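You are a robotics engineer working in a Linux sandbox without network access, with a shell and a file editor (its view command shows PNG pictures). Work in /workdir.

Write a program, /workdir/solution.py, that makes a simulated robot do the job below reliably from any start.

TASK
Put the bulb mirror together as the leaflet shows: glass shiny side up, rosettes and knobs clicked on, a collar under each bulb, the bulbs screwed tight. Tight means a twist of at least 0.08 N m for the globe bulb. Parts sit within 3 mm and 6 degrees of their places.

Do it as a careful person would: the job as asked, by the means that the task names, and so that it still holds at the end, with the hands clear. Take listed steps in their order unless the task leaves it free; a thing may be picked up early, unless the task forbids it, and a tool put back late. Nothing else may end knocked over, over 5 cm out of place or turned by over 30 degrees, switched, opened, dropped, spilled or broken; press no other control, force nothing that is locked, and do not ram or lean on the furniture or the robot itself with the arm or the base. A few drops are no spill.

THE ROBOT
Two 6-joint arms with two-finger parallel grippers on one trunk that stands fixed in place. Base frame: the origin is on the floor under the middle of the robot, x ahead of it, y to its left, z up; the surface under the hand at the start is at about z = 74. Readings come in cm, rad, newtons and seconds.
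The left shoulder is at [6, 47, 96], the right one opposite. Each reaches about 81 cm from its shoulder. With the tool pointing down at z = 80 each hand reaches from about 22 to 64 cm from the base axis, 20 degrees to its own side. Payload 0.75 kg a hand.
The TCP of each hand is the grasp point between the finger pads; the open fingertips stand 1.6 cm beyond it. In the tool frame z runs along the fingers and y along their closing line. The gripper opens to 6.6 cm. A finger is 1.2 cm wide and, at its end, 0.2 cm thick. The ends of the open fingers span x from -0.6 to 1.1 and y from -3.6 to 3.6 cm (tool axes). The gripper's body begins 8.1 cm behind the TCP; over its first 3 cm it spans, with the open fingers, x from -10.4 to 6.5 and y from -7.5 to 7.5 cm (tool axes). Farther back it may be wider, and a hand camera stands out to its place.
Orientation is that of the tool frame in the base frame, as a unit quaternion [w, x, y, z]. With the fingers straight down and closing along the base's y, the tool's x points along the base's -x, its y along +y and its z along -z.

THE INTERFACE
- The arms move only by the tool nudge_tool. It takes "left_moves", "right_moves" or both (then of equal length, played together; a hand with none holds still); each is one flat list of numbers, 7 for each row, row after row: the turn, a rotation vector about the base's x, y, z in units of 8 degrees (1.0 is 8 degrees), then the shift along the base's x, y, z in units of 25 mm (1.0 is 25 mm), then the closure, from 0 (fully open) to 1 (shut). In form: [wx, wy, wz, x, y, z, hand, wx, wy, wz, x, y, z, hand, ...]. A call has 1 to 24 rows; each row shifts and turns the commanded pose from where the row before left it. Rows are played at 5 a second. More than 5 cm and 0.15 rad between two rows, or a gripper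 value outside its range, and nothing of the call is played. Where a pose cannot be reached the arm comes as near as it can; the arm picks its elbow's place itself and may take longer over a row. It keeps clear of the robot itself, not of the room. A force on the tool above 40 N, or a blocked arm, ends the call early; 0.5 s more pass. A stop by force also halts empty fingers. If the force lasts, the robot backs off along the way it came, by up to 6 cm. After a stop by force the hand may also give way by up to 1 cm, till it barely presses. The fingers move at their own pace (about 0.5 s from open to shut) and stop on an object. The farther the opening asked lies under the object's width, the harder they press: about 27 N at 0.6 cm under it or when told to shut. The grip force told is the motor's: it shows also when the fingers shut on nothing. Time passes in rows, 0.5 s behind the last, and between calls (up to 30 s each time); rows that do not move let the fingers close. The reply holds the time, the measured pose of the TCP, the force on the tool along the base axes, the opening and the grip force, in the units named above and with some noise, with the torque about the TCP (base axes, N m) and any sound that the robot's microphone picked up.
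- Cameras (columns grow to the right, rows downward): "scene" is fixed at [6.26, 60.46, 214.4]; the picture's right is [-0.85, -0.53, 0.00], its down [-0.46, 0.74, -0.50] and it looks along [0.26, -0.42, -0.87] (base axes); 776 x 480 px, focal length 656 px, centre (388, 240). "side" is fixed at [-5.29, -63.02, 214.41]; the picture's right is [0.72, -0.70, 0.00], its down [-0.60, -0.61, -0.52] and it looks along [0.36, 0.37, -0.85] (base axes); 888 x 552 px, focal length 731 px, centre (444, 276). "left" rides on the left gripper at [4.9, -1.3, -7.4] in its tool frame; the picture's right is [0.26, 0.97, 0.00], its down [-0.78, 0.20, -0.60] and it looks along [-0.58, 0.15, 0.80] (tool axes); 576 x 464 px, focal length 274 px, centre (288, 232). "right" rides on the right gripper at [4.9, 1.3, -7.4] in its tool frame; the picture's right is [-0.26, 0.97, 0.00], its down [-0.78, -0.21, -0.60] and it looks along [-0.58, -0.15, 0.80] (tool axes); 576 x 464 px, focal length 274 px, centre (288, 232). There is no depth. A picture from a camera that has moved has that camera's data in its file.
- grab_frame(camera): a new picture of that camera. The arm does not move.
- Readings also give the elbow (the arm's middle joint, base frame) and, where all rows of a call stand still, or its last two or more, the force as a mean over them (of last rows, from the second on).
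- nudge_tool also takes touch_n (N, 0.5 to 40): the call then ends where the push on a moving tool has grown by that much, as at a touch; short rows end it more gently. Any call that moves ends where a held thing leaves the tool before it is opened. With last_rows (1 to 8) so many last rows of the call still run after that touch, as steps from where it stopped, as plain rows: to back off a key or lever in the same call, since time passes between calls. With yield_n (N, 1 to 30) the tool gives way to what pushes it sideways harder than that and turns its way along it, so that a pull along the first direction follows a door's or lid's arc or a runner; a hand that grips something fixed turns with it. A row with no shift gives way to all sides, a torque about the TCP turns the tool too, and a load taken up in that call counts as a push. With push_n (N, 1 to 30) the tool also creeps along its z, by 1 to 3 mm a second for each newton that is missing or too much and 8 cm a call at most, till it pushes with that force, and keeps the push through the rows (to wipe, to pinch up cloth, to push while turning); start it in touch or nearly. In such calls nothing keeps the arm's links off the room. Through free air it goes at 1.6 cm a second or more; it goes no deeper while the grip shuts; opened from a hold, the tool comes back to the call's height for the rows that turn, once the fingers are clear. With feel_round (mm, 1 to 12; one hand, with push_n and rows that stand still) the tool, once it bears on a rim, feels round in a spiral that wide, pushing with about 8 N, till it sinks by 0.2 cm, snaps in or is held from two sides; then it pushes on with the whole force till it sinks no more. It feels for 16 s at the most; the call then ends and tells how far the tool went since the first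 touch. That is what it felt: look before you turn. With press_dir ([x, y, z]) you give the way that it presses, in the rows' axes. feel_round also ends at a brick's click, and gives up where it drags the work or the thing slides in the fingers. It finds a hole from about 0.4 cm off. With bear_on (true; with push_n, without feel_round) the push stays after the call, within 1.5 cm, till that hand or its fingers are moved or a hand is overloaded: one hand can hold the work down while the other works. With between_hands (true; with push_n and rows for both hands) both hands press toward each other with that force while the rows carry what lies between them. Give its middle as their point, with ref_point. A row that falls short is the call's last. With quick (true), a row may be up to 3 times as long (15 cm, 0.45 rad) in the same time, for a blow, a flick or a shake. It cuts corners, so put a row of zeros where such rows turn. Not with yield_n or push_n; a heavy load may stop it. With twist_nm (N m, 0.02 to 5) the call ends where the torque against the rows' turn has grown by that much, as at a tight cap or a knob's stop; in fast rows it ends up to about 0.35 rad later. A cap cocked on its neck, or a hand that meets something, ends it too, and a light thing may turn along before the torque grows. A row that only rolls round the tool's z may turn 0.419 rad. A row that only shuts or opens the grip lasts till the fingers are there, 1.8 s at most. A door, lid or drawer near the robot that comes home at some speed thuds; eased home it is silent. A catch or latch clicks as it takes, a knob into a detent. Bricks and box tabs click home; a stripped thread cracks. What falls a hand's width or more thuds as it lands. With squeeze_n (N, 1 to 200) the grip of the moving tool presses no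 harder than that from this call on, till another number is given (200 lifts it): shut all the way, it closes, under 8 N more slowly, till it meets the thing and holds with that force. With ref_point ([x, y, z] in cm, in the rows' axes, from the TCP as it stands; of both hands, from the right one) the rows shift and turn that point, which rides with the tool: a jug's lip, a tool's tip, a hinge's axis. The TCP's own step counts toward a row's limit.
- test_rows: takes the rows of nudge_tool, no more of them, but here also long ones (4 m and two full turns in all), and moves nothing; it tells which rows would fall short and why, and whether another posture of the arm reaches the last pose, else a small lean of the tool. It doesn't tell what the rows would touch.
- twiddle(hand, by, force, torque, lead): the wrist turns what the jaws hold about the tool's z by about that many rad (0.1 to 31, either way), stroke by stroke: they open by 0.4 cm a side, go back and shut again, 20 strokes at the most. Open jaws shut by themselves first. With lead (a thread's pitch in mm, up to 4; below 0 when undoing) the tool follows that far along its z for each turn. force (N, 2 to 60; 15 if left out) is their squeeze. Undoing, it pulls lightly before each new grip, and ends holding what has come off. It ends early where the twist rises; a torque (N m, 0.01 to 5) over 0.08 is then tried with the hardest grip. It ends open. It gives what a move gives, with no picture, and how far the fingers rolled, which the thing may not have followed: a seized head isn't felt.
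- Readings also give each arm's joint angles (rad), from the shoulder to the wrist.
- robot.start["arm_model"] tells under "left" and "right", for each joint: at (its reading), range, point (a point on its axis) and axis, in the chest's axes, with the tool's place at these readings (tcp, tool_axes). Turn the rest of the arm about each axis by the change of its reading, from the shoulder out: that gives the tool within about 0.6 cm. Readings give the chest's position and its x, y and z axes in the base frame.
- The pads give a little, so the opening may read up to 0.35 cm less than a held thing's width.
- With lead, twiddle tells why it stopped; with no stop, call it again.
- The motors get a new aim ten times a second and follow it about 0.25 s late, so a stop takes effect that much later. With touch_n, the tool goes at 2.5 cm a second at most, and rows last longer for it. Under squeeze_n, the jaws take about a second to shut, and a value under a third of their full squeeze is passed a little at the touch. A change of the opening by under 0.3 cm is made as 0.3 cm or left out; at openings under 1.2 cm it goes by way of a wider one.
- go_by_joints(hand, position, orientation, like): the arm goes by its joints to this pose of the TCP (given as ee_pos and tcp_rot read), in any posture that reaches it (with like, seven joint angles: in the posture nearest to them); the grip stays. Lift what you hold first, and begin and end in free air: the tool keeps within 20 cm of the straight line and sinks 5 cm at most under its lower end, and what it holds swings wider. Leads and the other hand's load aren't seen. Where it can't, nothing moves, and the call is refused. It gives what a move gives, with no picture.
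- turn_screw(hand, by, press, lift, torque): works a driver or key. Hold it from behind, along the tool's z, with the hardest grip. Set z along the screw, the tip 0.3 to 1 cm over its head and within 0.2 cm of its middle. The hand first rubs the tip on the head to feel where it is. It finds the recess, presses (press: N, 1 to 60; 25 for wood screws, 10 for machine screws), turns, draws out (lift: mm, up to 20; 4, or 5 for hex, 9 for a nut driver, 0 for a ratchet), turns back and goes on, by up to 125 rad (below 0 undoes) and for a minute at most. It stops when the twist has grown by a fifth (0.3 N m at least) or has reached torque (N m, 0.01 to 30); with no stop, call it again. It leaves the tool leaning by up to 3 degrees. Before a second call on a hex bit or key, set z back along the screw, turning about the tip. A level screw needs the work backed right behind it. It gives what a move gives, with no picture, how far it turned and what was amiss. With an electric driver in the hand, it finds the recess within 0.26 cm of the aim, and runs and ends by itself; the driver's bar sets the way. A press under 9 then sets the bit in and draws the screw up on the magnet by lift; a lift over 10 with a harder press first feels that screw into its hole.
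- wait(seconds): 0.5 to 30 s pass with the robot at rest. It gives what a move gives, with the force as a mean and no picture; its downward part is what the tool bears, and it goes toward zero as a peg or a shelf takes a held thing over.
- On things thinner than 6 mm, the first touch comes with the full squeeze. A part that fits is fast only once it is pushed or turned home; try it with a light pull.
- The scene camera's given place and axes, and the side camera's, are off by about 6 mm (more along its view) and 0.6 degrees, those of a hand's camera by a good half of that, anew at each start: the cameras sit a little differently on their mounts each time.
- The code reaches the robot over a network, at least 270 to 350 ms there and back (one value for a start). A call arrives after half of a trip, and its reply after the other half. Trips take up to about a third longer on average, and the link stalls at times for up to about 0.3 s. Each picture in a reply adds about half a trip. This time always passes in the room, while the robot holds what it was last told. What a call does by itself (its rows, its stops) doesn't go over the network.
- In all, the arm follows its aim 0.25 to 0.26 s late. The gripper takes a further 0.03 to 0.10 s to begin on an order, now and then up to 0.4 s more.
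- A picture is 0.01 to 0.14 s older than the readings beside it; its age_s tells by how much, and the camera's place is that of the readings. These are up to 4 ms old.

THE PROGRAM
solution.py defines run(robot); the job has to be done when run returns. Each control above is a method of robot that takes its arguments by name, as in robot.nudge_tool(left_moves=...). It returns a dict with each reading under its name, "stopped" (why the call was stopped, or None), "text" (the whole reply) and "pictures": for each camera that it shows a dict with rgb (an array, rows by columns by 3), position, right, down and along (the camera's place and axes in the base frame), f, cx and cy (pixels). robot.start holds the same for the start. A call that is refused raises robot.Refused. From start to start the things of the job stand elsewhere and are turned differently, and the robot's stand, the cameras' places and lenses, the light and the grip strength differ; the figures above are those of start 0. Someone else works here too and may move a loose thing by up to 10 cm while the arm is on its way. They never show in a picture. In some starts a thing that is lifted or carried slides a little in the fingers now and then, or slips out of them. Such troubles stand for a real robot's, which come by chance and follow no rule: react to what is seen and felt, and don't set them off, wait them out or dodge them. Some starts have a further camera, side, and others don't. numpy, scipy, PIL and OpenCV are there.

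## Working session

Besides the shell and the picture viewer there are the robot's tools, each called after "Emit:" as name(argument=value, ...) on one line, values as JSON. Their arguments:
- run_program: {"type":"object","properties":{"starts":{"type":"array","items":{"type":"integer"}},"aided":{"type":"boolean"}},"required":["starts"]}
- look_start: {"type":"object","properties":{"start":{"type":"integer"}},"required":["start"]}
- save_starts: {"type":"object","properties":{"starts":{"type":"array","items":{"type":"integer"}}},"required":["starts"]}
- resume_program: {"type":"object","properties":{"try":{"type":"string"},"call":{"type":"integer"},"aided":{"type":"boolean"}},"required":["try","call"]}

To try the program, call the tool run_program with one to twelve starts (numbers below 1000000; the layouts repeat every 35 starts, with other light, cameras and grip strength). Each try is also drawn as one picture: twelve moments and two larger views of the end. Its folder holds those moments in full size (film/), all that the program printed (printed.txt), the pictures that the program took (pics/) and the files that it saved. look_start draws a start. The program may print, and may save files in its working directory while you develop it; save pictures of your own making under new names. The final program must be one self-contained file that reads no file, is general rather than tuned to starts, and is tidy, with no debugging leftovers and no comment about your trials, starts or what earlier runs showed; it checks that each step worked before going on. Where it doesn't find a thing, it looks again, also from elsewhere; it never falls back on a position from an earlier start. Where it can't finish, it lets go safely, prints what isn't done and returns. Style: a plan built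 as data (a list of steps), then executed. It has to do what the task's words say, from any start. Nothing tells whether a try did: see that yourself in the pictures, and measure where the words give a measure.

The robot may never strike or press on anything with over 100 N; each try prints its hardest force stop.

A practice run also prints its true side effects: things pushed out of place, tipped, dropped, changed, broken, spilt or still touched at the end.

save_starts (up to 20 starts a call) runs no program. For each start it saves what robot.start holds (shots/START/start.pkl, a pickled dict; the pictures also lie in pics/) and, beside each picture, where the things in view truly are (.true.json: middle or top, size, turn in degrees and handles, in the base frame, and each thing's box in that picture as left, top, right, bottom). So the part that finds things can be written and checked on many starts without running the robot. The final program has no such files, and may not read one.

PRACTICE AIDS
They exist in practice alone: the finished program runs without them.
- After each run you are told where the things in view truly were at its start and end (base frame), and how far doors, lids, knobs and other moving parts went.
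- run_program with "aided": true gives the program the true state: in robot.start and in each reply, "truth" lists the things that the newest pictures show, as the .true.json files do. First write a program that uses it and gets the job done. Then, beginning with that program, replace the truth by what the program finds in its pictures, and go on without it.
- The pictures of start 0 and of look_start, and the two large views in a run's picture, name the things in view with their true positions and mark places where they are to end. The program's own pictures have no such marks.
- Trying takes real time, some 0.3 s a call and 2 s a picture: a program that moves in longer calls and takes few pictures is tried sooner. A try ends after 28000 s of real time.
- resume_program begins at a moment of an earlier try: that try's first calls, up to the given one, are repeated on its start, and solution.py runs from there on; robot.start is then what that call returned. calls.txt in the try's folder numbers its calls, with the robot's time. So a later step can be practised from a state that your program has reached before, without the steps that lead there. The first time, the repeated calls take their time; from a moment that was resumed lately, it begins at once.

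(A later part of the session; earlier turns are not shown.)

```bash
cd /workdir/dev; cat src/i_glass.py; cat src/b_arm.py
```

```text
# ---------------------------------------------------------------- the glass

GLASS_PITCH, GLASS_OPENING = 45 * DEG, 3.2
FIRST_BITE, USUAL_BITE = 1.6, 1.0
LOWERING_TILTS = np.linspace(GLASS_PITCH, 4 * DEG, 12)


def wedge_opening(bite, swung, tilt):
    """How far the glass keeps the fingers apart when they reach so far over its edge."""
    gap = GLASS_PITCH - tilt
    return (GLASS_THICK + (bite * np.cos(swung) + .5 * abs(np.sin(swung))) * np.sin(gap)) / np.cos(gap)


def edge_grip(hinge, swung, roll, bite, tilt, opening=None):
    """The tool's pose on the near edge of the glass, which is tilted up about its far edge at hinge.

    The fingers point down at GLASS_PITCH, one under the edge and one on top, so that they lever the glass up as they shut.
    """
    edge = rot_y(tilt) @ (-2 * GLASS_HALF, 0, 0)
    middle = edge + rot_y(GLASS_PITCH)[:, 2] * (opening or wedge_opening(bite, swung, tilt)) / 2
    return hinge @ pose_with(TIP - (0, 0, bite), middle, rot_y(GLASS_PITCH) @ tool_axes(swung, np.pi / 2, roll))


def raising_poses(glass, swung, roll):
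    """From above the near edge, under it, and up till the glass hangs free."""
    grip = partial(edge_grip, glass @ Pose((GLASS_HALF, 0, -GLASS_THICK / 2)), swung, roll, FIRST_BITE)
    before, under = (grip(0, GLASS_OPENING).shifted(-glass.R[:, 0] * back) for back in (2.2, .1))
    tilting = [grip(tilt) for tilt in np.linspace(0, GLASS_PITCH, 12)]
    return [before.shifted(UP * 7), before, under, *tilting, tilting[-1].shifted(UP * 5.5)]


def lowering_poses(frame, swung, roll, bite=USUAL_BITE):
    """The far edge comes down short of the far walls and slides up to them while the glass is lowered."""
    def grip(tilt, opening=None):
        short = np.interp(tilt / DEG, (10, 22, 45), (-.05, .35, .45))
        return edge_grip(frame @ Pose((GLASS_U + GLASS_HALF - short, 0, SEAT_Z)), swung, roll, bite, tilt, opening)
    tilting = [grip(tilt) for tilt in LOWERING_TILTS]
    return [tilting[0].shifted(UP * 3.7), *tilting, grip(LOWERING_TILTS[-1], GLASS_OPENING)]


def plan_glass(arm, table):
    """How far the hand is swung and rolled on the glass, and its postures before raising and before lowering it."""
    ground = Ground(table.floor, [solid for part in table.loose for solid in part.solids]
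                    + [table.eyes.frame(solid) for solid in FRAME_SOLIDS])
    best = (np.inf, None)
    for swung, roll in itertools.product(np.arange(-40, 11, 10) * DEG, (np.pi / 2, -np.pi / 2)):
        stages = raising_poses(table.glass, swung, roll), lowering_poses(table.eyes.frame, swung, roll)
        crowded = crowding(stacked(stages[0][1:3]), ground, GLASS_OPENING).max() + 2 * (swung / (30 * DEG)) ** 2
        for paths in itertools.product(*([arm.chain(poses, q) for q in arm.postures(poses[0])] for poses in stages)):
            if all(paths):
                path = np.vstack(paths)
                cost = crowded + abs(np.diff(path, axis=0)).sum() \
                    + 5 * max(0, .3 - abs(path[:, 4]).min()) + 4 * ramp(path[:, 2].min() - ELBOW_CRANK, .6, .1) ** 2
                best = min(best, (cost, (swung, roll, paths[0][0], paths[1][0])), key=lambda entry: entry[0])
    return best[1]


class Assembler(Fitter):
    """Adds the handling of the glass."""

    def recover(self, slot):
        """After a trouble: frees the hands, then looks again for the frame and for what has been lost."""
        put_aside = self.free_hands()
        if self.first_place is None:
            return
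        self.follow_frame()
        if slot and slot not in self.table.placed and not put_aside:
            self.search(slot.kind)

    def stand_clear(self):
        self.free_hands()
        for arm in self.arms:
            self.park(arm)

    def free_hands(self):
        """A glass that is still held is first lowered onto what is under it."""
        arm = self.left
        if self.table.rack is not None and self.table.glass is None and arm.closure == 1 and .1 < arm.width < 1.5:
            arm.grip(0, 7)
            arm.move(arm.pose.shifted(UP * (WALL_Z + 1.5 - arm.pose(TIP)[2])), speed=3, loaded=True)
        return super().free_hands()

    def locate_glass(self):
        """Sees just where the glass lies, and looks for it on its rack and on the frame if it has gone."""
        table, views = self.table, self.look_round(LEFT_LOOKS[2:4])
        pose, share = fit_glass(views, [table.glass], (.3, .3, .05, .003, .003, .02)) if table.glass else (None, 0)
        table.loose_glass = pose if share > .5 else None
        if table.glass is None:
            self.spot_glass(views + self.look_round(LEFT_LOOKS[:2] + RIM_LOOKS[:3]))
        if table.glass is None:
            views, middle = self.look_round(FRAME_LOOKS), self.eyes.frame(GLASS_HOME.p)[:2]
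            pose, share = fit_glass(views, find_glass(views, middle - 19, middle + 19, WALL_Z + .3), (.4, .4, .4, .03, .03, .03))
            table.loose_glass = pose if share > .5 else None
        if table.glass is None:
            raise Trouble("the glass is not to be seen")

    def lay_glass(self):
        arm, table = self.left, self.table
        self.locate_glass()
        if table.has_glass_on_frame():
            return
        plan = plan_glass(arm, table)
        if plan is None:
            raise Trouble("the glass is out of reach")
        swung, roll, over_rack, over_frame = plan
        arm.grip(GLASS_OPENING, 200)
        self.go(arm, over_rack)
        if abs(arm.joints - over_rack).max() > .3:
            arm.jump(over_rack)
        pose, share = fit_glass([self.look(arm)], [table.glass], (.2, .2, .03, .002, .002, .01))
        if share < .35:
            raise Trouble("the glass is not where it was")
        self.raise_glass(arm, raising_poses(table.glass, swung, roll))
        arm.sweep(over_frame, speed=12)
        self.lower_glass(arm, swung, roll)

    def raise_glass(self, arm, poses):
        arm.move(poses[1], speed=8)
        arm.move(poses[2], speed=3)
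        arm.closure = 1
        arm.move(poses[3], speed=1, squeeze_n=12)
        arm.grip(0, 12)
        arm.move(*poses[4:-1], speed=5, loaded=True)
        arm.grip(0, 200)
        if not .1 < arm.width < .9:
            raise Trouble("the fingers did not catch the glass")
        arm.move(poses[-1], speed=5)
        self.table.loose_glass = None

    def lower_glass(self, arm, swung, roll):
        """Half way down, the opening of the fingers tells how deep the glass sits in them."""
        frame = self.eyes.frame
        above, *poses = lowering_poses(frame, swung, roll)
        arm.move(above, poses[0].shifted(UP * 1.6), speed=4)
        arm.aim(TIP, poses[0](TIP) + UP * 1.2, within=.12)
        arm.move(poses[0], speed=2, loaded=True)
        arm.grip(0, 7)
        arm.move(*poses[1:3], speed=4)
        arm.move(*poses[3:7], speed=4)
        bites = np.array([.3, 2.0])
        bite = np.interp(arm.width + .03, wedge_opening(bites, swung, LOWERING_TILTS[6]), bites)
        above, *poses = lowering_poses(frame, swung, roll, bite)
        arm.move(*poses[7:-1], speed=4, loaded=True)
        arm.closure = 1 - GLASS_OPENING / OPENING
        arm.move(poses[-1], speed=1.5, squeeze_n=200, loaded=True)
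        self.table.loose_glass = frame @ GLASS_HOME
        self.eyes.doubt_frame(.15)
        low = arm.pose.shifted(UP * (PLATE_Z + .2 - arm.pose(finger_points(arm.width))[:, 2].min()))
        arm.move(low, speed=2)
        arm.move(low.shifted(-frame.R[:, 0] * 2.0), speed=2)
        arm.move(arm.pose.shifted(UP * 2.5 + frame.R[:, 0] * .2), arm.pose.shifted(UP * 12 + frame.R[:, 0] * 2), speed=10)
        self.park(arm)

    def seat_glass(self):
        """Looks whether the glass lies down between its walls, and pushes in any edge that does not."""
        for _ in range(5):
            views = self.look_round(FRAME_LOOKS)
            home = self.eyes.frame @ GLASS_HOME
            guesses = [home.shifted((x, y, z)) for x, y, z in ((0, 0, 0), (.4, 0, .2), (-.4, 0, .2), (0, .4, .2), (0, -.4, .2))]
            self.table.loose_glass, share = fit_glass(views, guesses + [self.table.glass], (.4, .4, .25, .02, .02, .03))
            if share < .45:
                self.table.loose_glass = None
                raise Trouble("the glass is not on the frame")
            corners = (home.inverse() @ self.table.glass)(np.array(CORNERS) @ np.eye(2, 3) * GLASS_HALF)
            if corners[:, 2].max() < .2 and abs(corners[:, :2]).max() < GLASS_HALF + .3:
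                self.table.glass_seated = True
                return
            corner, axis = np.unravel_index(abs(corners[:, :2]).argmax(), (4, 2))
            outward = np.eye(3)[axis] * CORNERS[corner][axis]
            beside = np.eye(3)[1 - axis] * corners[corner, 1 - axis] * .45
            self.push_edge(home(outward * GLASS_HALF + beside), home.R @ outward, abs(corners[corner, axis]) - GLASS_HALF)
        raise Trouble("the glass does not settle into its seats")

    def push_edge(self, edge, outward, excess):
        """With the shut fingers, pushes the edge of the glass in to where it belongs."""
        poses = pose_with(TIP, edge * (1, 1, 0) + UP * (PLATE_Z + .7), DOWNWARD)
        points = poses(finger_points(0))
        reach = np.where(points[..., 2] < WALL_Z + .7, (edge - points) @ outward, -np.inf).max(1)
        ends = poses.shifted((reach - .2)[:, None] * outward)
        starts = ends.shifted(outward * (excess + 1.0))
        arm, best = self.easiest(starts, 0, 3 * reach)
        arm.closure = 1
        self.go(arm, arm.solve(starts[best].shifted(UP * 4)))
        arm.move(starts[best], speed=4)
        arm.move(ends[best], speed=1.5, loaded=True)
        arm.aim(TIP, ends[best](TIP), within=.12, tries=1)
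        self.eyes.doubt_frame(.1)
        arm.move(starts[best], starts[best].shifted(UP * 4), speed=5)
        arm.grip(OPENING)

# ---------------------------------------------------------------- the arms

JOINTS = [0, 1, 3, 4, 5, 6]
ELBOW_CRANK = 0.1974
STRETCHED = np.array([0, 1.15, .6, 0, .5, 0])
OPENING = 6.6
SLACK = np.array([4.6, 3.0, 5.5, 2.5, 2.5, 4.0]) / 1000
SLACK_PER_NM = np.array([0.0, 1.3, 0.0, 0.0, 0.0, 0.0]) / 1000
STICKING = np.array([2.5, 4.0, 6.0, 5.0, 6.0, 5.0]) / 1000
GIVE_PER_NM = np.array([12.0, 4.0, 5.0, 12.0, 6.0, 20.0]) / 1000
SAG_PER_NM = np.array([0.0, 2.6, 2.7, 0.0, 4.0, 0.0]) / 1000


class Arm:
    """Kinematics and motion of one arm. Joint angles are those of a right arm; a left one is mirrored."""

    def __init__(self, robot, name):
        self.robot, self.name = robot, name
        model = robot.start["arm_model"][name]
        points = np.array(model["point"])
        self.side = 1 if name == "left" else -1
        self.mirror = np.array([-self.side, 1, 1, -self.side, 1, -self.side])
        self.shoulder = points[1] + robot.start["chest position"]
        self.upper, self.fore = norm(points[3] - points[1]), norm(points[5] - points[3])
        self.hand = norm(np.array(model["tcp"]) - points[5])
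        self.limits = np.array(model["range"])[JOINTS]
        self.errors = np.zeros(21)
        self.closure = 0.0
        self.astray = False
        self.heard = ""
        self.load = None
        self.read(robot.start)
        self.command = self.joints.copy()
        self.bias = -self.sag(self.joints)

    def read(self, reply):
        quaternion = np.roll(reply[self.name + "_tcp_rot"], -1)
        self.reading = Pose(reply[self.name + "_ee_pos"], Rotation.from_quat(quaternion).as_matrix())
        self.joints = np.array(reply[self.name + "_joint angles"])[JOINTS] * self.mirror
        for _ in range(2):
            miss = self.forward(self.joints).step_to(self.reading) / [.02, .02, .02, .001, .001, .001]
            rate = self.jacobian(self.joints) / np.array([.02, .02, .02, .001, .001, .001])[:, None]
            self.joints = self.joints + np.linalg.solve(rate.T @ rate + np.eye(6) / .003 ** 2, rate.T @ miss)
        self.width = reply[self.name + "_width"]
        self.twist = reply[self.name + "_moment"][2]

    def links(self, q):
        """Elbow, wrist, the forearm's axes and the tool's axes at these joint angles."""
        waist = rot_z(q[0])
        elbow = self.shoulder + waist @ rot_y(q[1] + ELBOW_CRANK)[:, 2] * self.upper
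        forearm = waist @ rot_y(q[1] + q[2]) @ rot_z(q[3])
        return elbow, elbow + forearm[:, 2] * self.fore, forearm, forearm @ rot_y(q[4]) @ rot_z(q[5])

    def forward(self, q):
        _, wrist, _, R = self.links(q)
        return Pose(wrist + R[:, 2] * self.hand, R)

    def jacobian(self, q):
        elbow, wrist, forearm, R = self.links(q)
        across = rot_z(q[0])[:, 1]
        axes = np.array([UP, across, across, forearm[:, 2], forearm[:, 1], R[:, 2]])
        levers = wrist + R[:, 2] * self.hand - np.array([self.shoulder, self.shoulder, elbow, wrist, wrist, wrist])
        return np.vstack([np.cross(axes, levers).T, axes.T])

    def inverse(self, pose):
        """Joint angles for a pose or an array of poses, with the wrist bent forward; nan where out of reach."""
        x, y, z = np.moveaxis(pose.p - pose.R[..., 2] * self.hand - self.shoulder, -1, 0)
        cosine = (x * x + y * y + z * z - self.upper ** 2 - self.fore ** 2) / (2 * self.upper * self.fore)
        bend, waist = np.arccos(np.where(abs(cosine) < 1, cosine, np.nan)), np.arctan2(y, x)
        pitch = np.arctan2(np.hypot(x, y), z) - np.arctan2(self.fore * np.sin(bend), self.upper + self.fore * cosine)
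        M = (rot_z(waist) @ rot_y(pitch + bend)).swapaxes(-1, -2) @ pose.R
        return np.stack([waist, pitch - ELBOW_CRANK, bend + ELBOW_CRANK, np.arctan2(M[..., 1, 2], M[..., 0, 2]),
                         np.arccos(np.clip(M[..., 2, 2], -1, 1)), np.arctan2(M[..., 2, 1], -M[..., 2, 0])], -1)

    def strain(self, poses):
        """How awkward each of these poses is for the arm; infinite where it is out of the question."""
        q = self.inverse(self.base_error(self.errors).inverse() @ poses)
        readings = q - self.joint_errors(STRETCHED, self.errors)
        rooms = np.minimum(readings - self.limits[:, 0], self.limits[:, 1] - readings)
        shares = np.array([ramp(q[..., 2] - ELBOW_CRANK, .75, .25), ramp(q[..., 4], .6, .12),
                           ramp(rooms[..., 1], .15, .02), ramp(rooms[..., 2:].min(-1), .5, .13)])
        cost = np.tensordot([4, 6, 3, 3], shares ** 2, 1) + .2 * q[..., 3] ** 2 + .08 * q[..., 5] ** 2
        return np.where(np.all(shares < 1, axis=0), cost, np.inf)

    def weight_torques(self, q):
        """What the arm's own weight puts on its joints, in N m."""
        elbow, wrist, forearm, R = self.links(q)
        out = level(q[0])
        masses = np.array([(self.shoulder + elbow) / 2, (elbow + wrist) / 2, wrist + R[:, 2] * 7])
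        hand_arm = np.cross(masses[2] - wrist, -UP)
        return 0.088 * np.array([0, (masses - self.shoulder).sum(0) @ out, (masses[1:] - elbow).sum(0) @ out,
                                 hand_arm @ forearm[:, 2], hand_arm @ forearm[:, 1], 0])

    def sag(self, q):
        return -SAG_PER_NM * self.weight_torques(q)

    def slack(self, q):
        """How far each joint trails its command for its friction."""
        return SLACK + SLACK_PER_NM * abs(self.weight_torques(q))

    @property
    def tension(self):
        return self.command - self.joints - self.sag(self.joints) - self.bias

    def joint_errors(self, q, errors):
        return errors[:6] + np.array([0, errors[6], errors[7], errors[8], errors[8], 0]) * self.weight_torques(q)

    def base_error(self, errors):
        R = rot(errors[12:15])
        return Pose(self.shoulder + errors[9:12] - R @ self.shoulder, R)

    def true_pose(self, q, errors=None):
        """Where the tool really is when the motors read q."""
        errors = self.errors if errors is None else errors
        return self.base_error(errors) @ self.forward(q + self.joint_errors(q, errors))

    @property
    def pose(self):
        return self.true_pose(self.joints)

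    def postures(self, pose):
        """All motor readings at which the tool really has this pose."""
        q = self.inverse(self.base_error(self.errors).inverse() @ pose)
        flipped = np.array([*q[:3], wrap(q[3] + np.pi), -q[4], wrap(q[5] + np.pi)])
        found = [q - self.joint_errors(q, self.errors) for q in (q, flipped) if q[2] > ELBOW_CRANK + .12]
        return [q for q in found if np.all(q > self.limits[:, 0]) and np.all(q < self.limits[:, 1])]

    def solve(self, pose, near=None):
        """The posture nearest to the given one, or else the one with the wrist bent forward; None if there is none."""
        return min(self.postures(pose), default=None,
                   key=lambda q: -q[4] if near is None else abs(q - near)[3:] @ (2, 1, .5))

    def rows(self, commands):
        """The rows that take the commanded pose through these joint commands."""
        poses = [self.forward(q) for q in (self.command, *commands)]
        steps = [a.step_to(b) for a, b in zip(poses, poses[1:])]
        return np.array([[*(step[3:] / (8 * DEG)), *(step[:3] / 2.5), self.closure] for step in steps])

    def resync(self):
        """After the robot has moved the commanded pose by itself, takes it to be where the arm rests."""
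        self.command = self.joints + self.sag(self.joints)
        self.bias, self.astray = np.zeros(6), True

    def commands_for(self, path):
        """Joint commands for a dense list of joint angles, allowing for sag and friction, and the slack they end with."""
        commands, anchor, slack = [self.command], self.joints, np.zeros(6)
        for q in path:
            moving = abs(q - anchor) > .0004
            slack = np.where(moving, np.sign(q - anchor) * self.slack(q), slack)
            anchor = np.where(moving, q, anchor)
            command = q + self.sag(q) + self.bias + slack
            command[2] = max(command[2], ELBOW_CRANK + .08)
            commands.append(np.clip(command, self.limits[:, 0] + .005, self.limits[:, 1] - .005))
        return np.array(commands), slack

    def clock(self, commands, speed):
        """How many rows have passed at each of these commands."""
        poses = [self.forward(c) for c in commands]
        steps = np.array([a.step_to(b) for a, b in zip(poses, poses[1:])])
        cost = np.max([np.linalg.norm(steps[:, :3], axis=1) / min(4.5, speed / 5),
                       np.linalg.norm(steps[:, 3:], axis=1) / min(.125, speed / 60),
                       abs(np.diff(commands, axis=0)).max(1) / .25], axis=0)
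        return np.concatenate([[0], np.cumsum(cost + 1e-6)])

    def learn_bias(self, slack):
        """Puts down to the model what a joint's tension differs from its slack, or exceeds what it can stick at."""
        tension, most = self.tension, self.slack(self.joints) + STICKING
        self.bias = self.bias + np.where(slack, .6 * (tension - slack), tension - np.clip(tension, -most, most))

    def follow(self, path, speed=20.0, **options):
        return follow({self: path}, speed, **options)

    def line(self, start, end, near):
        """Joint angles along the straight way between two poses, or None if the arm cannot keep to it."""
        step = start.step_to(end)
        count = int(max(norm(step[:3]) / 1.5, norm(step[3:]) / .08)) + 1
        path = []
        for share in np.arange(1, count + 1) / count:
            q = self.solve(start.moved(step * share), near)
            if q is None or abs(q - near).max() > .7:
                return None
            path.append(q)
            near = q
        return path

    def chain(self, poses, q):
        """Joint angles from q along straight ways through these poses, or None."""
        path = [q]
        for start, end in zip(poses, poses[1:]):
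            piece = self.line(start, end, path[-1])
            if piece is None:
                return None
            path += piece
        return path

    def move(self, *poses, speed=20.0, **options):
        path = self.chain([self.pose, *poses], self.joints)
        if path is None:
            raise Trouble(f"the {self.name} arm cannot reach {np.round(poses[-1].p)}")
        return self.follow(path[1:], speed, **options)

    def sweep(self, q, speed=20.0, **options):
        return self.follow(blend(self.joints, q), speed, **options)

    def point_rates(self, point, q):
        """How a point of the tool's frame moves with each joint."""
        rates = self.jacobian(q)
        return rates[:3] + np.cross(rates[3:].T, self.true_pose(q).R @ point).T

    def creeping(self, point, target):
        """Joint angles that take a point of the tool's frame to a target nearby, by the three joints that do it most finely."""
        q, path, start = self.joints.copy(), [], self.pose(point)
        for goal in np.linspace(start, target, int(norm(target - start) / .2) + 3)[1:]:
            q[:3] += np.linalg.solve(self.point_rates(point, q)[:, :3], goal - self.true_pose(q)(point))
            path.append(q.copy())

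    def creep(self, point, target, speed=4.0, **options):
        return self.follow(self.creeping(point, target), speed, **options)

    def hover(self, point, place, gap):
        """Brings a point of the tool's frame about a gap over a place to which a dip will take it."""
        for _ in range(7):
            rates = self.point_rates(point, self.joints)[:, :3]
            turns = np.linalg.solve(rates, place + rates[:, 1] * gap / rates[2, 1] - self.pose(point))
            miss, sinking = rates[:, ::2] @ turns[::2], rates[2, 1] * turns[1]
            turns[1] *= not -.5 < sinking < .25
            if not turns[1] and norm((miss - rates[:, 1] * miss[2] / rates[2, 1])) < .11:
                break
            self.follow(blend(self.joints, self.joints + np.pad(turns, (0, 3))), 5)

    def dip(self, point, z):
        """Lowers or lifts a point of the tool's frame with the shoulder alone, so that it does not slide where it is stopped."""
        turn = (z - self.pose(point)[2]) / self.point_rates(point, self.joints)[2, 1]
        return self.follow(blend(self.joints, self.joints + np.eye(6)[1] * turn), 4, loaded=True)

    def lean_on(self, point, force):
        """Adds this much force (N) at a point of the tool's frame to what the tool presses with."""
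        change = GIVE_PER_NM * (self.point_rates(point, self.joints).T @ force) / 100
        rows = self.rows([self.command + change * share for share in (.5, 1)])
        self.command = self.command + change
        return play({self: rows})

    def relax(self):
        """Stops pressing, without moving."""
        command = self.joints + self.sag(self.joints) + self.bias
        rows = self.rows([(self.command + command) / 2, command])
        self.command = command
        return play({self: rows})

    def aim(self, point, target, within=.15, tries=2):
        """Creeps until a point of the tool's frame is at a target, more closely across than up and down."""
        for _ in range(tries):
            if norm((self.pose(point) - target) * (1, 1, .4)) < within:
                break
            self.creep(point, target)

    def jump(self, q):
        """Goes to these joint angles by the robot's own way through free air, if it finds one."""
        command = q + self.sag(q)
        pose, like = self.forward(command), np.zeros(7)
        like[JOINTS] = command * self.mirror
        turn = np.roll(Rotation.from_matrix(pose.R).as_quat(), 1)
        with suppress(self.robot.Refused):
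            self.read(self.robot.go_by_joints(hand=self.name, position=pose.p.tolist(), orientation=turn.tolist(),
                                              like=like.tolist()))
            self.command, self.bias, self.astray = command, np.zeros(6), False

    def grip(self, width, squeeze=None):
        self.closure = float(np.clip(1 - width / OPENING, 0, 1))
        options = {} if squeeze is None else {"squeeze_n": squeeze}
        return play({self: self.rows([self.command] * (1 if squeeze is None else 3))}, **options)


def blend(start, end):
    """Joint angles in even steps between two postures."""
    return list(np.linspace(start, end, int(abs(end - start).max() / .05) + 2)[1:])


def play(rows, **options):
    """Plays rows on one arm or on both together and returns the last reply; a stop is a Trouble."""
    arms = list(rows)
    for first in range(0, len(rows[arms[0]]), 24):
        moves = {arm.name + "_moves": rows[arm][first:first + 24].ravel().tolist() for arm in arms}
        reply = arms[0].robot.nudge_tool(**moves, **options)
        for arm in arms:
            arm.read(reply)
            arm.heard += reply.get("heard", "")
            if reply["stopped"] or "out of reach" in reply["text"]:
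                arm.resync()
        if reply["stopped"]:
            raise Trouble(reply["stopped"])
    return reply


def follow(paths, speed, loaded=False, **options):
    """Takes one arm, or both in step, along dense lists of joint angles."""
    plans = {arm: arm.commands_for(path) for arm, path in paths.items()}
    clocks = {arm: arm.clock(plan[0], speed) for arm, plan in plans.items()}
    needed = max(clock[-1] for clock in clocks.values())
    shares = np.ones(int(np.ceil(needed)) + (2 if needed > 2.5 else 0))
    if len(shares) > 3:
        shares[[0, -2, -1]] = .55, .7, .3
    shares = np.cumsum(shares) / shares.sum()
    rows = {arm: arm.rows(np.column_stack([np.interp(shares * clock[-1], clock, joint) for joint in plans[arm][0].T]))
            for arm, clock in clocks.items()}
    for arm, plan in plans.items():
        arm.command = plan[0][-1]
    reply = play(rows, **options)
    for arm, (_, slack) in plans.items():
        if not loaded:
            arm.learn_bias(slack)
    return reply
```

```bash
cd /workdir/dev; cat src/a_base.py; cat src/f_routes.py
```

```text
"""Assembles the bulb mirror: glass, rosettes, collars, bulbs and knobs, in the leaflet's order.

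Lengths are in cm and angles in rad unless a name says otherwise. Both arms and all cameras are
calibrated against the mirror's frame, whose shape is known, and every later picture of the frame
refines that calibration.
"""
import copy
import itertools
from collections import Counter
from contextlib import suppress
from dataclasses import dataclass
from functools import cache, partial

import cv2
import numpy as np
from scipy.spatial.transform import Rotation

cv2.setNumThreads(1)
DEG = np.pi / 180
UP = np.array([0.0, 0.0, 1.0])


class Trouble(Exception):
    """A step did not work out; the message says how."""


# ---------------------------------------------------------------- geometry

def norm(v):
    return float(np.linalg.norm(v))


def unit(v):
    return np.asarray(v, float) / max(norm(v), 1e-9)


def rot(vector):
    return cv2.Rodrigues(np.asarray(vector, float))[0]


def rot_about(i, j, angles):
    """Rotations that turn axis i toward axis j, for one angle or an array of them."""
    R = np.zeros(np.shape(angles) + (3, 3))
    R[..., i, i] = R[..., j, j] = np.cos(angles)
    R[..., j, i] = np.sin(angles)
    R[..., i, j], R[..., 3 - i - j, 3 - i - j] = -R[..., j, i], 1
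    return R


rot_x, rot_y, rot_z = partial(rot_about, 1, 2), partial(rot_about, 2, 0), partial(rot_about, 0, 1)


def turn_of(matrix):
    return Rotation.from_matrix(matrix).as_rotvec()


def angle_between(a, b):
    return float(np.arccos(np.clip(unit(a) @ unit(b), -1, 1)))


def wrap(a):
    return (a + np.pi) % (2 * np.pi) - np.pi


def ramp(values, nought, one):
    return np.clip((values - nought) / (one - nought), 0, 1)


def heading(v):
    return float(np.arctan2(v[1], v[0]))


def level(azimuth):
    return np.array([np.cos(azimuth), np.sin(azimuth), 0.0])


def swing(start, end):
    """The smallest rotation that takes one direction to another."""
    cross = np.cross(start, end)
    return rot((unit(cross) if norm(cross) > 1e-9 else np.array([1.0, 0, 0])) * angle_between(start, end))


def tool_axes(azimuth, lean=0.0, roll=0.0):
    """Fingers pointing down, their tips swung out by lean toward azimuth, then rolled."""
    return rot_z(azimuth) @ rot_y(np.pi - lean) @ rot_z(roll)


class Pose:
    """A place p and a rotation R, or arrays of them."""

    def __init__(self, p=(0, 0, 0), R=np.eye(3)):
        self.p, self.R = np.array(p, float), np.array(R, float)

    def __matmul__(self, other):
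        return Pose(self.p + (self.R @ other.p[..., None])[..., 0], self.R @ other.R)

    def __call__(self, points):
        return np.asarray(points) @ self.R.swapaxes(-1, -2) + (self.p[..., None, :] if self.p.ndim > 1 else self.p)

    def __getitem__(self, index):
        return Pose(self.p[index], self.R[index])

    def inverse(self):
        return Pose(-self.R.T @ self.p, self.R.T)

    def shifted(self, shift):
        return Pose(self.p + shift, self.R)

    def moved(self, step):
        return Pose(self.p + step[:3], rot(step[3:]) @ self.R)

    def step_to(self, other):
        return np.concatenate([other.p - self.p, turn_of(other.R @ self.R.T)])


def pose_with(point, place, R):
    """The pose with this rotation that puts one of its own points at a place."""
    return Pose(place - R @ point, R)


def stacked(poses):
    return Pose([pose.p for pose in poses], [pose.R for pose in poses])


def ring(radius, z, centre=(0, 0), count=32):
    a = np.linspace(0, 2 * np.pi, count, endpoint=False)
    return np.column_stack([centre[0] + radius * np.cos(a), centre[1] + radius * np.sin(a), np.full(count, z)])


def lathe(profile, centre=(0, 0), count=32):
    return np.vstack([ring(radius, z, centre, count) for radius, z in profile])


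def box(xs, ys, zs):
    return np.array(list(itertools.product(xs, ys, zs)), float)


# ---------------------------------------------------------------- the kit's measures

TABLE_Z = 74.0
MAT_Z, MAT_HALF = 74.8, (15.4, 10.35)
PLATE_Z = 77.22
PLATE_HALF = (14.5, 18.0)
SOCKET_Z, SOCKET_R = 79.4, 1.22
SOCKETS = [(u, v) for u in (11.0, 2.5, -6.0) for v in (14.8, -14.8)]
SEAT_Z, WALL_Z = 78.4, 78.8
GLASS_U, GLASS_HALF, GLASS_THICK, GLASS_RACK_Z = 2.5, 9.5, 0.4, 76.6
CORNERS = [(1, 1), (1, -1), (-1, 1), (-1, -1)]
PIN_OFFSET = 10.1
PINS = [(GLASS_U + a * PIN_OFFSET, b * PIN_OFFSET) for a, b in CORNERS]
SHAFTS = [(-12.0, 4.5), (-12.0, -4.5)]

RACK_RAILS = [box((-7.6, 7.6), (y - 1, y + 1), (MAT_Z, GLASS_RACK_Z)) for y in (-4.75, 4.75)]
GLOBE_Z, GLOBE_R, THREAD_PITCH = 5.45, 2.25, .3
LYING_TILT = 71 * DEG
GLOBE_PROFILE = [(GLOBE_R * np.cos(a), GLOBE_Z + GLOBE_R * np.sin(a)) for a in np.linspace(-90, 90, 17) * DEG]
ROSETTE_PROFILE = [(1.5, 0), (1.5, .9), (1.4, 1.09), (1.15, 1.25), (.7, 1.38), (.1, 1.44)]
KNOB_PROFILE = [(1.4, 0), (1.4, 1.76), (1.26, 1.9)]


class Kind:
    """A turned part: convex pieces given as (radius, height) profiles, and the shade in which it stands out.

    Its rim is an edge that shows inside its outline. The pads take it at grip_z over its base,
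    with the fingertips no lower than tip_z.
    """

    def __init__(self, name, shade, pieces, middle, rim=None, grip_z=0.0, tip_z=0.0):
        self.name, self.shade, self.grip_z, self.tip_z = name, shade, grip_z, tip_z
        self.solids = [lathe(piece) for piece in pieces]
        self.radius, self.height = np.vstack(pieces).max(0)
        self.rim = ring(*rim, count=48) if rim else np.zeros((0, 3))
        self.middle = np.array([0, 0, middle])
        self.ball = self.radius if pieces[0] is GLOBE_PROFILE else (self.radius + np.hypot(self.radius, middle)) / 2


BULB = Kind("bulb", "white", [GLOBE_PROFILE, [(.69, 2.15), (1.69, 4.1)], [(.25, 0), (.68, .58), (.68, 2.15)]], GLOBE_Z)
GLOBE = Kind("globe", "white", [GLOBE_PROFILE], GLOBE_Z)
COLLAR = Kind("collar", "gold", [[(2.1, 0), (2.1, 2.2)]], 1.1, (2.1, 2.2), 1.35, .4)
ROSETTE = Kind("rosette", "gold", [ROSETTE_PROFILE], .65, (1.5, .9), .55, .15)
WHITE_KNOB = Kind("white knob", "white", [KNOB_PROFILE], .95, KNOB_PROFILE[-1], 1.1, .45)
ORANGE_KNOB = Kind("orange knob", "orange", [KNOB_PROFILE], .95, KNOB_PROFILE[-1], 1.1, .45)
SOCKET = Kind("socket", "white", [[(SOCKET_R, 0), (SOCKET_R, SOCKET_Z - PLATE_Z)]], 1.1, None, 1.3, .6)
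STAND = Kind("stand", "brown", [[(1.38, 0), (1.38, 1.8)]], .9, (1.38, 1.8))


@dataclass(frozen=True)
class Slot:
    """A place on the frame for a part, whose base first touches there at the height top and is home at home.

    The part may be let go as far as slack over its home; one that clicks has to be pushed there.
    """
    kind: Kind
    at: tuple
    top: float
    home: float
    slack: float = .2
    clicks: bool = True

    def pose(self, frame):
        return Pose(frame((*self.at, self.home)))


ROSETTE_SLOTS = [Slot(ROSETTE, at, 79.6, WALL_Z) for at in PINS]
COLLAR_SLOTS = [Slot(COLLAR, at, SOCKET_Z, PLATE_Z, .8, False) for at in SOCKETS]
BULB_SLOTS = [Slot(BULB, at, SOCKET_Z, 78.35, .4, False) for at in SOCKETS]
KNOB_SLOTS = [Slot(WHITE_KNOB, SHAFTS[0], 78.3, PLATE_Z), Slot(ORANGE_KNOB, SHAFTS[1], 78.3, PLATE_Z)]
ALL_SLOTS = ROSETTE_SLOTS + COLLAR_SLOTS + BULB_SLOTS + KNOB_SLOTS
TIGHT_Z = 77.45


@dataclass(eq=False)
class Part:
    """A part at a pose; match tells how well the pictures bear that out."""
    kind: Kind
    pose: Pose
    match: float = 1.0

    @property
    def centre(self):
        return self.pose(self.kind.middle)

    @property
    def axis(self):
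        return self.pose.R[:, 2]

    @property
    def solids(self):
        return [self.pose(solid) for solid in self.kind.solids]

    def seen_from(self, pose):
        """The same part in the frame in which its own frame has this pose."""
        return Part(self.kind, pose @ self.pose, self.match)


def part_at(kind, centre, axis=UP):
    return Part(kind, Pose(centre - unit(axis) * kind.middle[2], swing(UP, axis)))


# ---------------------------------------------------------------- grips and routes

SPINS = np.arange(-180, 180, 10) * DEG
DOWNWARD = tool_axes(*np.meshgrid(SPINS, np.arange(0, 41, 5) * DEG)).reshape(-1, 3, 3)
TIP = np.array([.35, 0, 1.6])
GLOBE_PAD = np.array([.22, 0, .15])
FINGER_SECTIONS = np.array([(1.6, -.14, .83, .2), (-2.5, -1.6, 1.7, 2.0), (-4, -2.2, 3.0, 3.0), (-7.3, -2.6, 3.2, 3.3)])[::-1]
HAND_BODY = np.vstack([box((-2.2, 2.2), np.linspace(-7.5, 7.5, 9), (-7.3, -10)),
                       box((4.3, 6.6), (-2.4, 0, 2.4), (-6.6, -8.7, -11)),
                       box(np.linspace(-11.5, -3, 5), (-2.3, 2.3), (-9.5, -14)),
                       box((-3.2, 3.2), (-3.2, 3.2), (-12, -15, -18, -21, -24))])
HOP_COST, HARD_ROUTE, HARDEST_ROUTE = 3.0, 9.5, 11.5


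def finger_points(width):
    """Points over both fingers in the tool's frame."""
    points = []
    for z in (1.6, .8, 0, -1.2, -2.5, -4, -5.6, -7.3):
        back, front, thick = (np.interp(z, FINGER_SECTIONS[:, 0], column) for column in FINGER_SECTIONS.T[1:])
        points.append(box((back, (back + front) / 2, front), width / 2 + np.array([0, thick]), (z,)))
    points = np.vstack(points)
    return np.vstack([points, points * (1, -1, 1)])


def crowding(poses, ground, width):
    """How near the hand comes to things at each of these poses; infinite where it would press on them."""
    fingers = finger_points(width)
    gaps = ground.room(poses(fingers), np.where(fingers[:, 2:] > .5, 4, 1.5)).min(-1) / .75
    body = ground.room(poses(HAND_BODY)).min(-1) / 2
    return np.where((body > .3) & (gaps > -1.2), 6 * ramp(gaps, 1, -1.2) ** 2 * 2.2 ** 2 + 5 * ramp(body, 1, .3) ** 2, np.inf)


def efforts(arm, poses, ground, width):
    """What it costs an arm to work at each of these poses, coming from above."""
    costs = np.full(poses.p.shape[:-1], np.inf)
    possible = (poses.R[..., 2, 2] < .15) & (np.linalg.norm(poses.p - arm.shoulder, axis=-1) < arm.upper + arm.fore + arm.hand)
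    costs[possible] = np.maximum(arm.strain(poses[possible]), arm.strain(poses[possible].shifted(UP * 4.5)))
    possible = np.isfinite(costs)
    costs[possible] += crowding(poses[possible], ground, width)
    return costs


def spun(grips):
    """Each pose of the tool in a part's frame, at all spins about the part's axis."""
    return Pose(np.zeros((len(SPINS), 3)), rot_z(SPINS)) @ Pose(grips.p[..., None, :], grips.R[..., None, :, :])


@dataclass(eq=False)
class Grip:
    """The tool's pose in a part's frame, the width that it holds, the opening that it comes with,
    what it costs for merely moving the part and for setting it into its slot, and how far it hides a bulb's neck."""
    pose: Pose
    width: float
    opening: float
    moving: float
    setting: float
    blind: float = 0.0


def side_grip(kind, lean, spare):
    """A grip on a part's upright side, leaning about the closing line."""
    tip = kind.tip_z + .5 * abs(np.sin(lean))
    depth = max(0, kind.grip_z - tip) / np.cos(lean)
    pose = pose_with(TIP - (0, 0, depth), UP * max(tip, kind.grip_z), tool_axes(0, lean))
    cost = (lean / (45 * DEG)) ** 2
    return Grip(pose, 2 * kind.radius, 2 * kind.radius + spare, cost + 2.4 - 2 * spare, 2 * cost + 2.4 - 2 * spare)


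def globe_grip(lean, twist=0.0, tight=False):
    """A grip on a bulb's globe; twist tips the closing line. A tight one needs less room and less reach."""
    pose = pose_with(GLOBE_PAD + (.08, 0, .6) if tight else GLOBE_PAD, BULB.middle, rot_x(twist) @ tool_axes(0, lean))
    cost = (twist / (20 * DEG)) ** 2 + (lean / (120 * DEG)) ** 2 + 1.5 * tight
    blind, flat = ramp(lean, 32 * DEG, 8 * DEG), ramp(abs(lean), 52 * DEG, 76 * DEG)
    return Grip(pose, 2 * GLOBE_R, 2 * GLOBE_R + (.7 if tight else 1.2), cost, 2 * cost + 5 * blind + 5 * flat, blind)


def thread_grip(lean):
    """A grip on the thread of a lying bulb, good only for moving it."""
    return Grip(pose_with(TIP - (0, 0, .3), UP * 1.45, tool_axes(0, lean)), 1.24, 2.6, 3.5, np.inf)


@cache
def skew_grips(ahead=1.05):
    """Fingertip grips on a lying bulb's globe, whose middle is so far ahead of the TCP; good only for moving it."""
    return [Grip(pose_with((.35, -.5 * np.sin(twist), ahead), BULB.middle, rot_x(twist) @ tool_axes(0, lean * DEG)),
                 2 * GLOBE_R, OPENING, 2.5 + (twist / (40 * DEG)) ** 2 + 4 * (abs(twist) > 40 * DEG), np.inf)
            for twist in np.arange(-75, 76, 10) * DEG for lean in range(-120, 121, 8)]


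@cache
def grips_of(kind):
    if kind is not BULB:
        return [side_grip(kind, lean * DEG, spare) for spare in (1.2, .7) for lean in range(-35, 51, 5)]
    return [globe_grip(lean * DEG, twist * DEG, tight) for tight in (False, True)
            for lean in range(-120, 121, 8) for twist in (0, 10, -10, 20, -20)] \
        + [thread_grip(side * lean * DEG) for side in (1, -1) for lean in range(72, 125, 6)]


@dataclass(eq=False)
class Site:
    """Where a part lies or may be put, and the slot, if it is one."""
    pose: Pose
    slot: Slot = None


@dataclass
class Hop:
    arm: Arm
    part: Part
    grip: Grip
    spin: float
    site: Site
    goal: Slot
    cost: float
    rolling: bool = False


def stopovers(table, ground, kind):
    """Free places where a part can be left for the other hand, or for another grip."""
    frame = table.eyes.frame
    if kind is not BULB:
        spots = frame([(-11.8, v, PLATE_Z) for v in np.arange(-15, 15.1, 2.5)])
        rims = ground.around(spots[:, None] + np.vstack([ring(r, 0) for r in (0, 1, kind.radius)]))[..., 3]
        return [Site(Pose(spot)) for spot, rim in zip(spots, rims) if rim.max() < PLATE_Z + .1]
    sites = [Site(slot.pose(frame), slot) for slot in BULB_SLOTS if slot not in table.placed]
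    uneven = (abs(ground.heights - MAT_Z) > .1) | (abs(frame.inverse()(GRID)[..., 1] + 31) > 12)
    room = cv2.distanceTransform((~uneven).astype(np.uint8), cv2.DIST_L2, 5) * CELL
    middle = GRID[np.unravel_index(room.argmax(), room.shape)]
    for azimuth in np.arange(0, 360, 30) * DEG:
        axis = level(azimuth) * np.sin(LYING_TILT) + UP * np.cos(LYING_TILT)
        sites.append(Site(part_at(BULB, middle + level(azimuth) * 1.2 + UP * (MAT_Z + GLOBE_R), axis).pose))
    return sites


def plan_hops(table, arms, parts, slot, grips):
    """For each of these parts that can be brought to a slot, the first hop of its easiest route."""
    kind, ground = slot.kind, table.ground()
    moving, setting = [grip.moving for grip in grips], [grip.setting for grip in grips]
    groups = [(opening, spun(stacked([grip.pose for grip in group])))
              for opening, group in itertools.groupby(grips, key=lambda grip: grip.opening)]

    def costs_at(site, ground):
        return [np.vstack([efforts(arm, site.pose @ poses, ground, opening) for opening, poses in groups]) for arm in arms]

    goal = Site(slot.pose(table.eyes.frame), slot)
    sites = [goal] + [site for site in stopovers(table, ground, kind) if site.slot is not slot]
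    taking = np.array([costs_at(site, ground) for site in sites]).min(-1)
    leaving = taking + np.array([moving if site.slot is None else setting for site in sites])[:, None]
    between = (taking[:, None] + leaving[None]).min((2, 3)) + HOP_COST
    to_go = np.where(np.arange(len(sites)) == 0, 0, np.inf)
    for _ in range(2):
        to_go = np.minimum(to_go, (between + to_go).min(1))
    hops = []
    for part in parts:
        picking = np.array(costs_at(Site(part.pose), table.ground(without=part)))
        totals = picking.min(-1) + leaving + to_go[:, None, None]
        totals[[site.slot is not None for site in sites]] += [12 * grip.blind * (part.axis[2] < .9) for grip in grips]
        totals[[site is not goal and norm(site.pose.p - part.pose.p) < 1 and site.pose.R[:, 2] @ part.axis > .92
                for site in sites]] = np.inf
        site, arm, grip = np.unravel_index(totals.argmin(), totals.shape)
        hops.append(Hop(arms[arm], part, grips[grip], SPINS[picking[arm, grip].argmin()], sites[site], slot, totals.min()))
    return [hop for hop in hops if np.isfinite(hop.cost)]


def rolled(bulb, angle):
    """A lying bulb after it has rolled round by an angle, as a cone does."""
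    apex = bulb.centre - unit(bulb.axis * (1, 1, 0)) * GLOBE_R * np.tan(LYING_TILT)
    return bulb.seen_from(pose_with(apex, apex, rot_z(angle)))


def rolling_shift(hand, start, end):
    """How a hand moves to roll a bulb from one place to another: fully along its closing line, but it draws back less."""
    shift, across = end.centre - start.centre, hand.R[..., 1] * (1, 1, 0)
    across = across / (np.linalg.norm(across, axis=-1, keepdims=True) + 1e-9)
    return .35 * shift + .85 * across * (across @ shift)[..., None]


def plan_rolls(table, arms, bulb, slot):
    """Hops that roll a lying bulb between the open fingertips to where it can be gripped."""
    rest = copy.copy(table)
    rest.loose = [part for part in table.loose if part is not bulb]
    ground = rest.ground()
    arcs = [[rolled(bulb, way * angle * DEG) for angle in (30, 45, 60)] for way in (1, -1)]
    ends = [end for arc in arcs
            for end in itertools.takewhile(lambda end: ground.room(np.vstack(end.solids) + UP * .6).min() > 0, arc)]
    cages = [(cage, 5 * (ahead - 1)) for ahead in (1.05, 1.5, 2.0) for cage in skew_grips(ahead)]
    poses = bulb.pose @ spun(stacked([cage.pose for cage, _ in cages]))
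    across = abs(poses.R[..., 1] @ unit(np.cross(UP, bulb.axis)))
    hops = []
    for onward in plan_hops(rest, arms, ends, slot, grips_of(BULB) + skew_grips()):
        costs = np.maximum(*(efforts(onward.arm, poses.shifted(rolling_shift(poses, bulb, end)), ground, OPENING)
                             for end in (bulb, onward.part)))
        costs += np.where(across > .55, 15 * (1 - across), np.inf) + [[shallow] for _, shallow in cages]
        cage, spin = np.unravel_index(costs.argmin(), costs.shape)
        cost = onward.cost + HOP_COST + .3 * max(0, costs.min() - 10)
        hops.append(Hop(onward.arm, bulb, cages[cage][0], SPINS[spin], Site(onward.part.pose), slot, cost, True))
    return [hop for hop in hops if np.isfinite(hop.cost)]


def plan_strokes(table, arms, slot):
    """The arm, the grip and the range of spins with which a bulb is best screwed in."""
    bulb = Part(BULB, slot.pose(table.eyes.frame))
    ground, best = table.ground(without=bulb), (np.inf, None)
    grips = [globe_grip(lean * DEG) for lean in range(15, 71, 5)]
    poses = spun(stacked([grip.pose for grip in grips]))
    for arm in arms:
        costs = np.maximum(*(efforts(arm, bulb.pose.shifted(UP * down) @ poses, ground, grips[0].opening)
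                             for down in (0, TIGHT_Z - slot.home)))
        for steps in range(3, 11):
            worst = np.max([np.roll(costs, -k, 1) for k in range(steps + 1)], axis=0) + 30 / steps
            grip, first = np.unravel_index(worst.argmin(), worst.shape)
            if worst.min() < best[0]:
                best = (worst.min(), (arm, grips[grip], SPINS[first] + np.arange(steps + 1) * (SPINS[1] - SPINS[0])))
    return best[1]


def plan_way(arm, goal, ground, load=()):
    """Joint angles along the lowest way to a posture that keeps the hand, and points that it carries, clear.

    Points that the map has inside a thing at either end of the way count only once they are out of it.
    """
    points = np.vstack([finger_points(arm.width), HAND_BODY, *load])

    def rising(q, height):
        pose = arm.true_pose(q)
        low, high = pose.shifted(UP * min(height, 3)), pose.shifted(UP * height - pose.R[:, 2] * max(height - 3, 0) / 2)
        inward = unit((arm.shoulder - pose.p) * (1, 1, 0))
        return next(filter(None, (arm.chain([pose, low, high.shifted(inward * back)], q) for back in (0, 3, 7))), None)

    heights = (0, 3, 6, 9, 13, 18)
    rises = [{height: rising(q, height) for height in heights} for q in (arm.joints, goal)]
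    best = (-np.inf, None)
    for up, down in sorted(itertools.product(heights, heights), key=lambda pair: sum(pair) + max(pair) / 4):
        if rises[0][up] and rises[1][down]:
            path = rises[0][up][:-1] + blend(rises[0][up][-1], rises[1][down][-1]) + rises[1][down][-2::-1]
            poses = stacked([arm.true_pose(q) for q in path])
            rooms = ground.room(poses(points))
            for onward in (rooms, rooms[::-1]):
                onward[np.logical_and.accumulate(onward < 2) & (onward[0] < -1)] = GAPS[-1]
            room = rooms.min(1)
            wanted = np.min([room[end] + .35 * np.linalg.norm(poses.p - poses.p[end], axis=1) - .55 for end in (0, -1)], axis=0)
            spare = (room - np.minimum(wanted, 2.2)).min()
            if spare >= 0:
                return path
            best = max(best, (spare, path), key=lambda entry: entry[0])
    if best[0] < -1.25:
        raise Trouble(f"the {arm.name} arm finds no clear way")
    return best[1]


def plan_look(arm, ground, target, distance, azimuth, lean=0.0, roll=0.0):
    """A posture from which the hand's camera sees a point, turned about as asked."""
    azimuths, leans = np.meshgrid(azimuth + np.arange(-40, 41, 10) * DEG, lean + np.arange(-20, 51, 5) * DEG)
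    R = tool_axes(azimuths, leans, roll)
    sight = np.array([4.9, -1.3 * arm.side, -7.4]) + distance * unit((-.42, .13 * arm.side, .9))
    poses = Pose(target - R @ sight, R)
    costs = efforts(arm, poses, ground, OPENING) + ((azimuths - azimuth) / .4) ** 2 + ((leans - lean) / .3) ** 2
    costs[ground.room(poses(finger_points(OPENING))).min(-1) < 2] = np.inf
    return arm.solve(poses[np.unravel_index(costs.argmin(), costs.shape)]) if np.isfinite(costs.min()) else None
```

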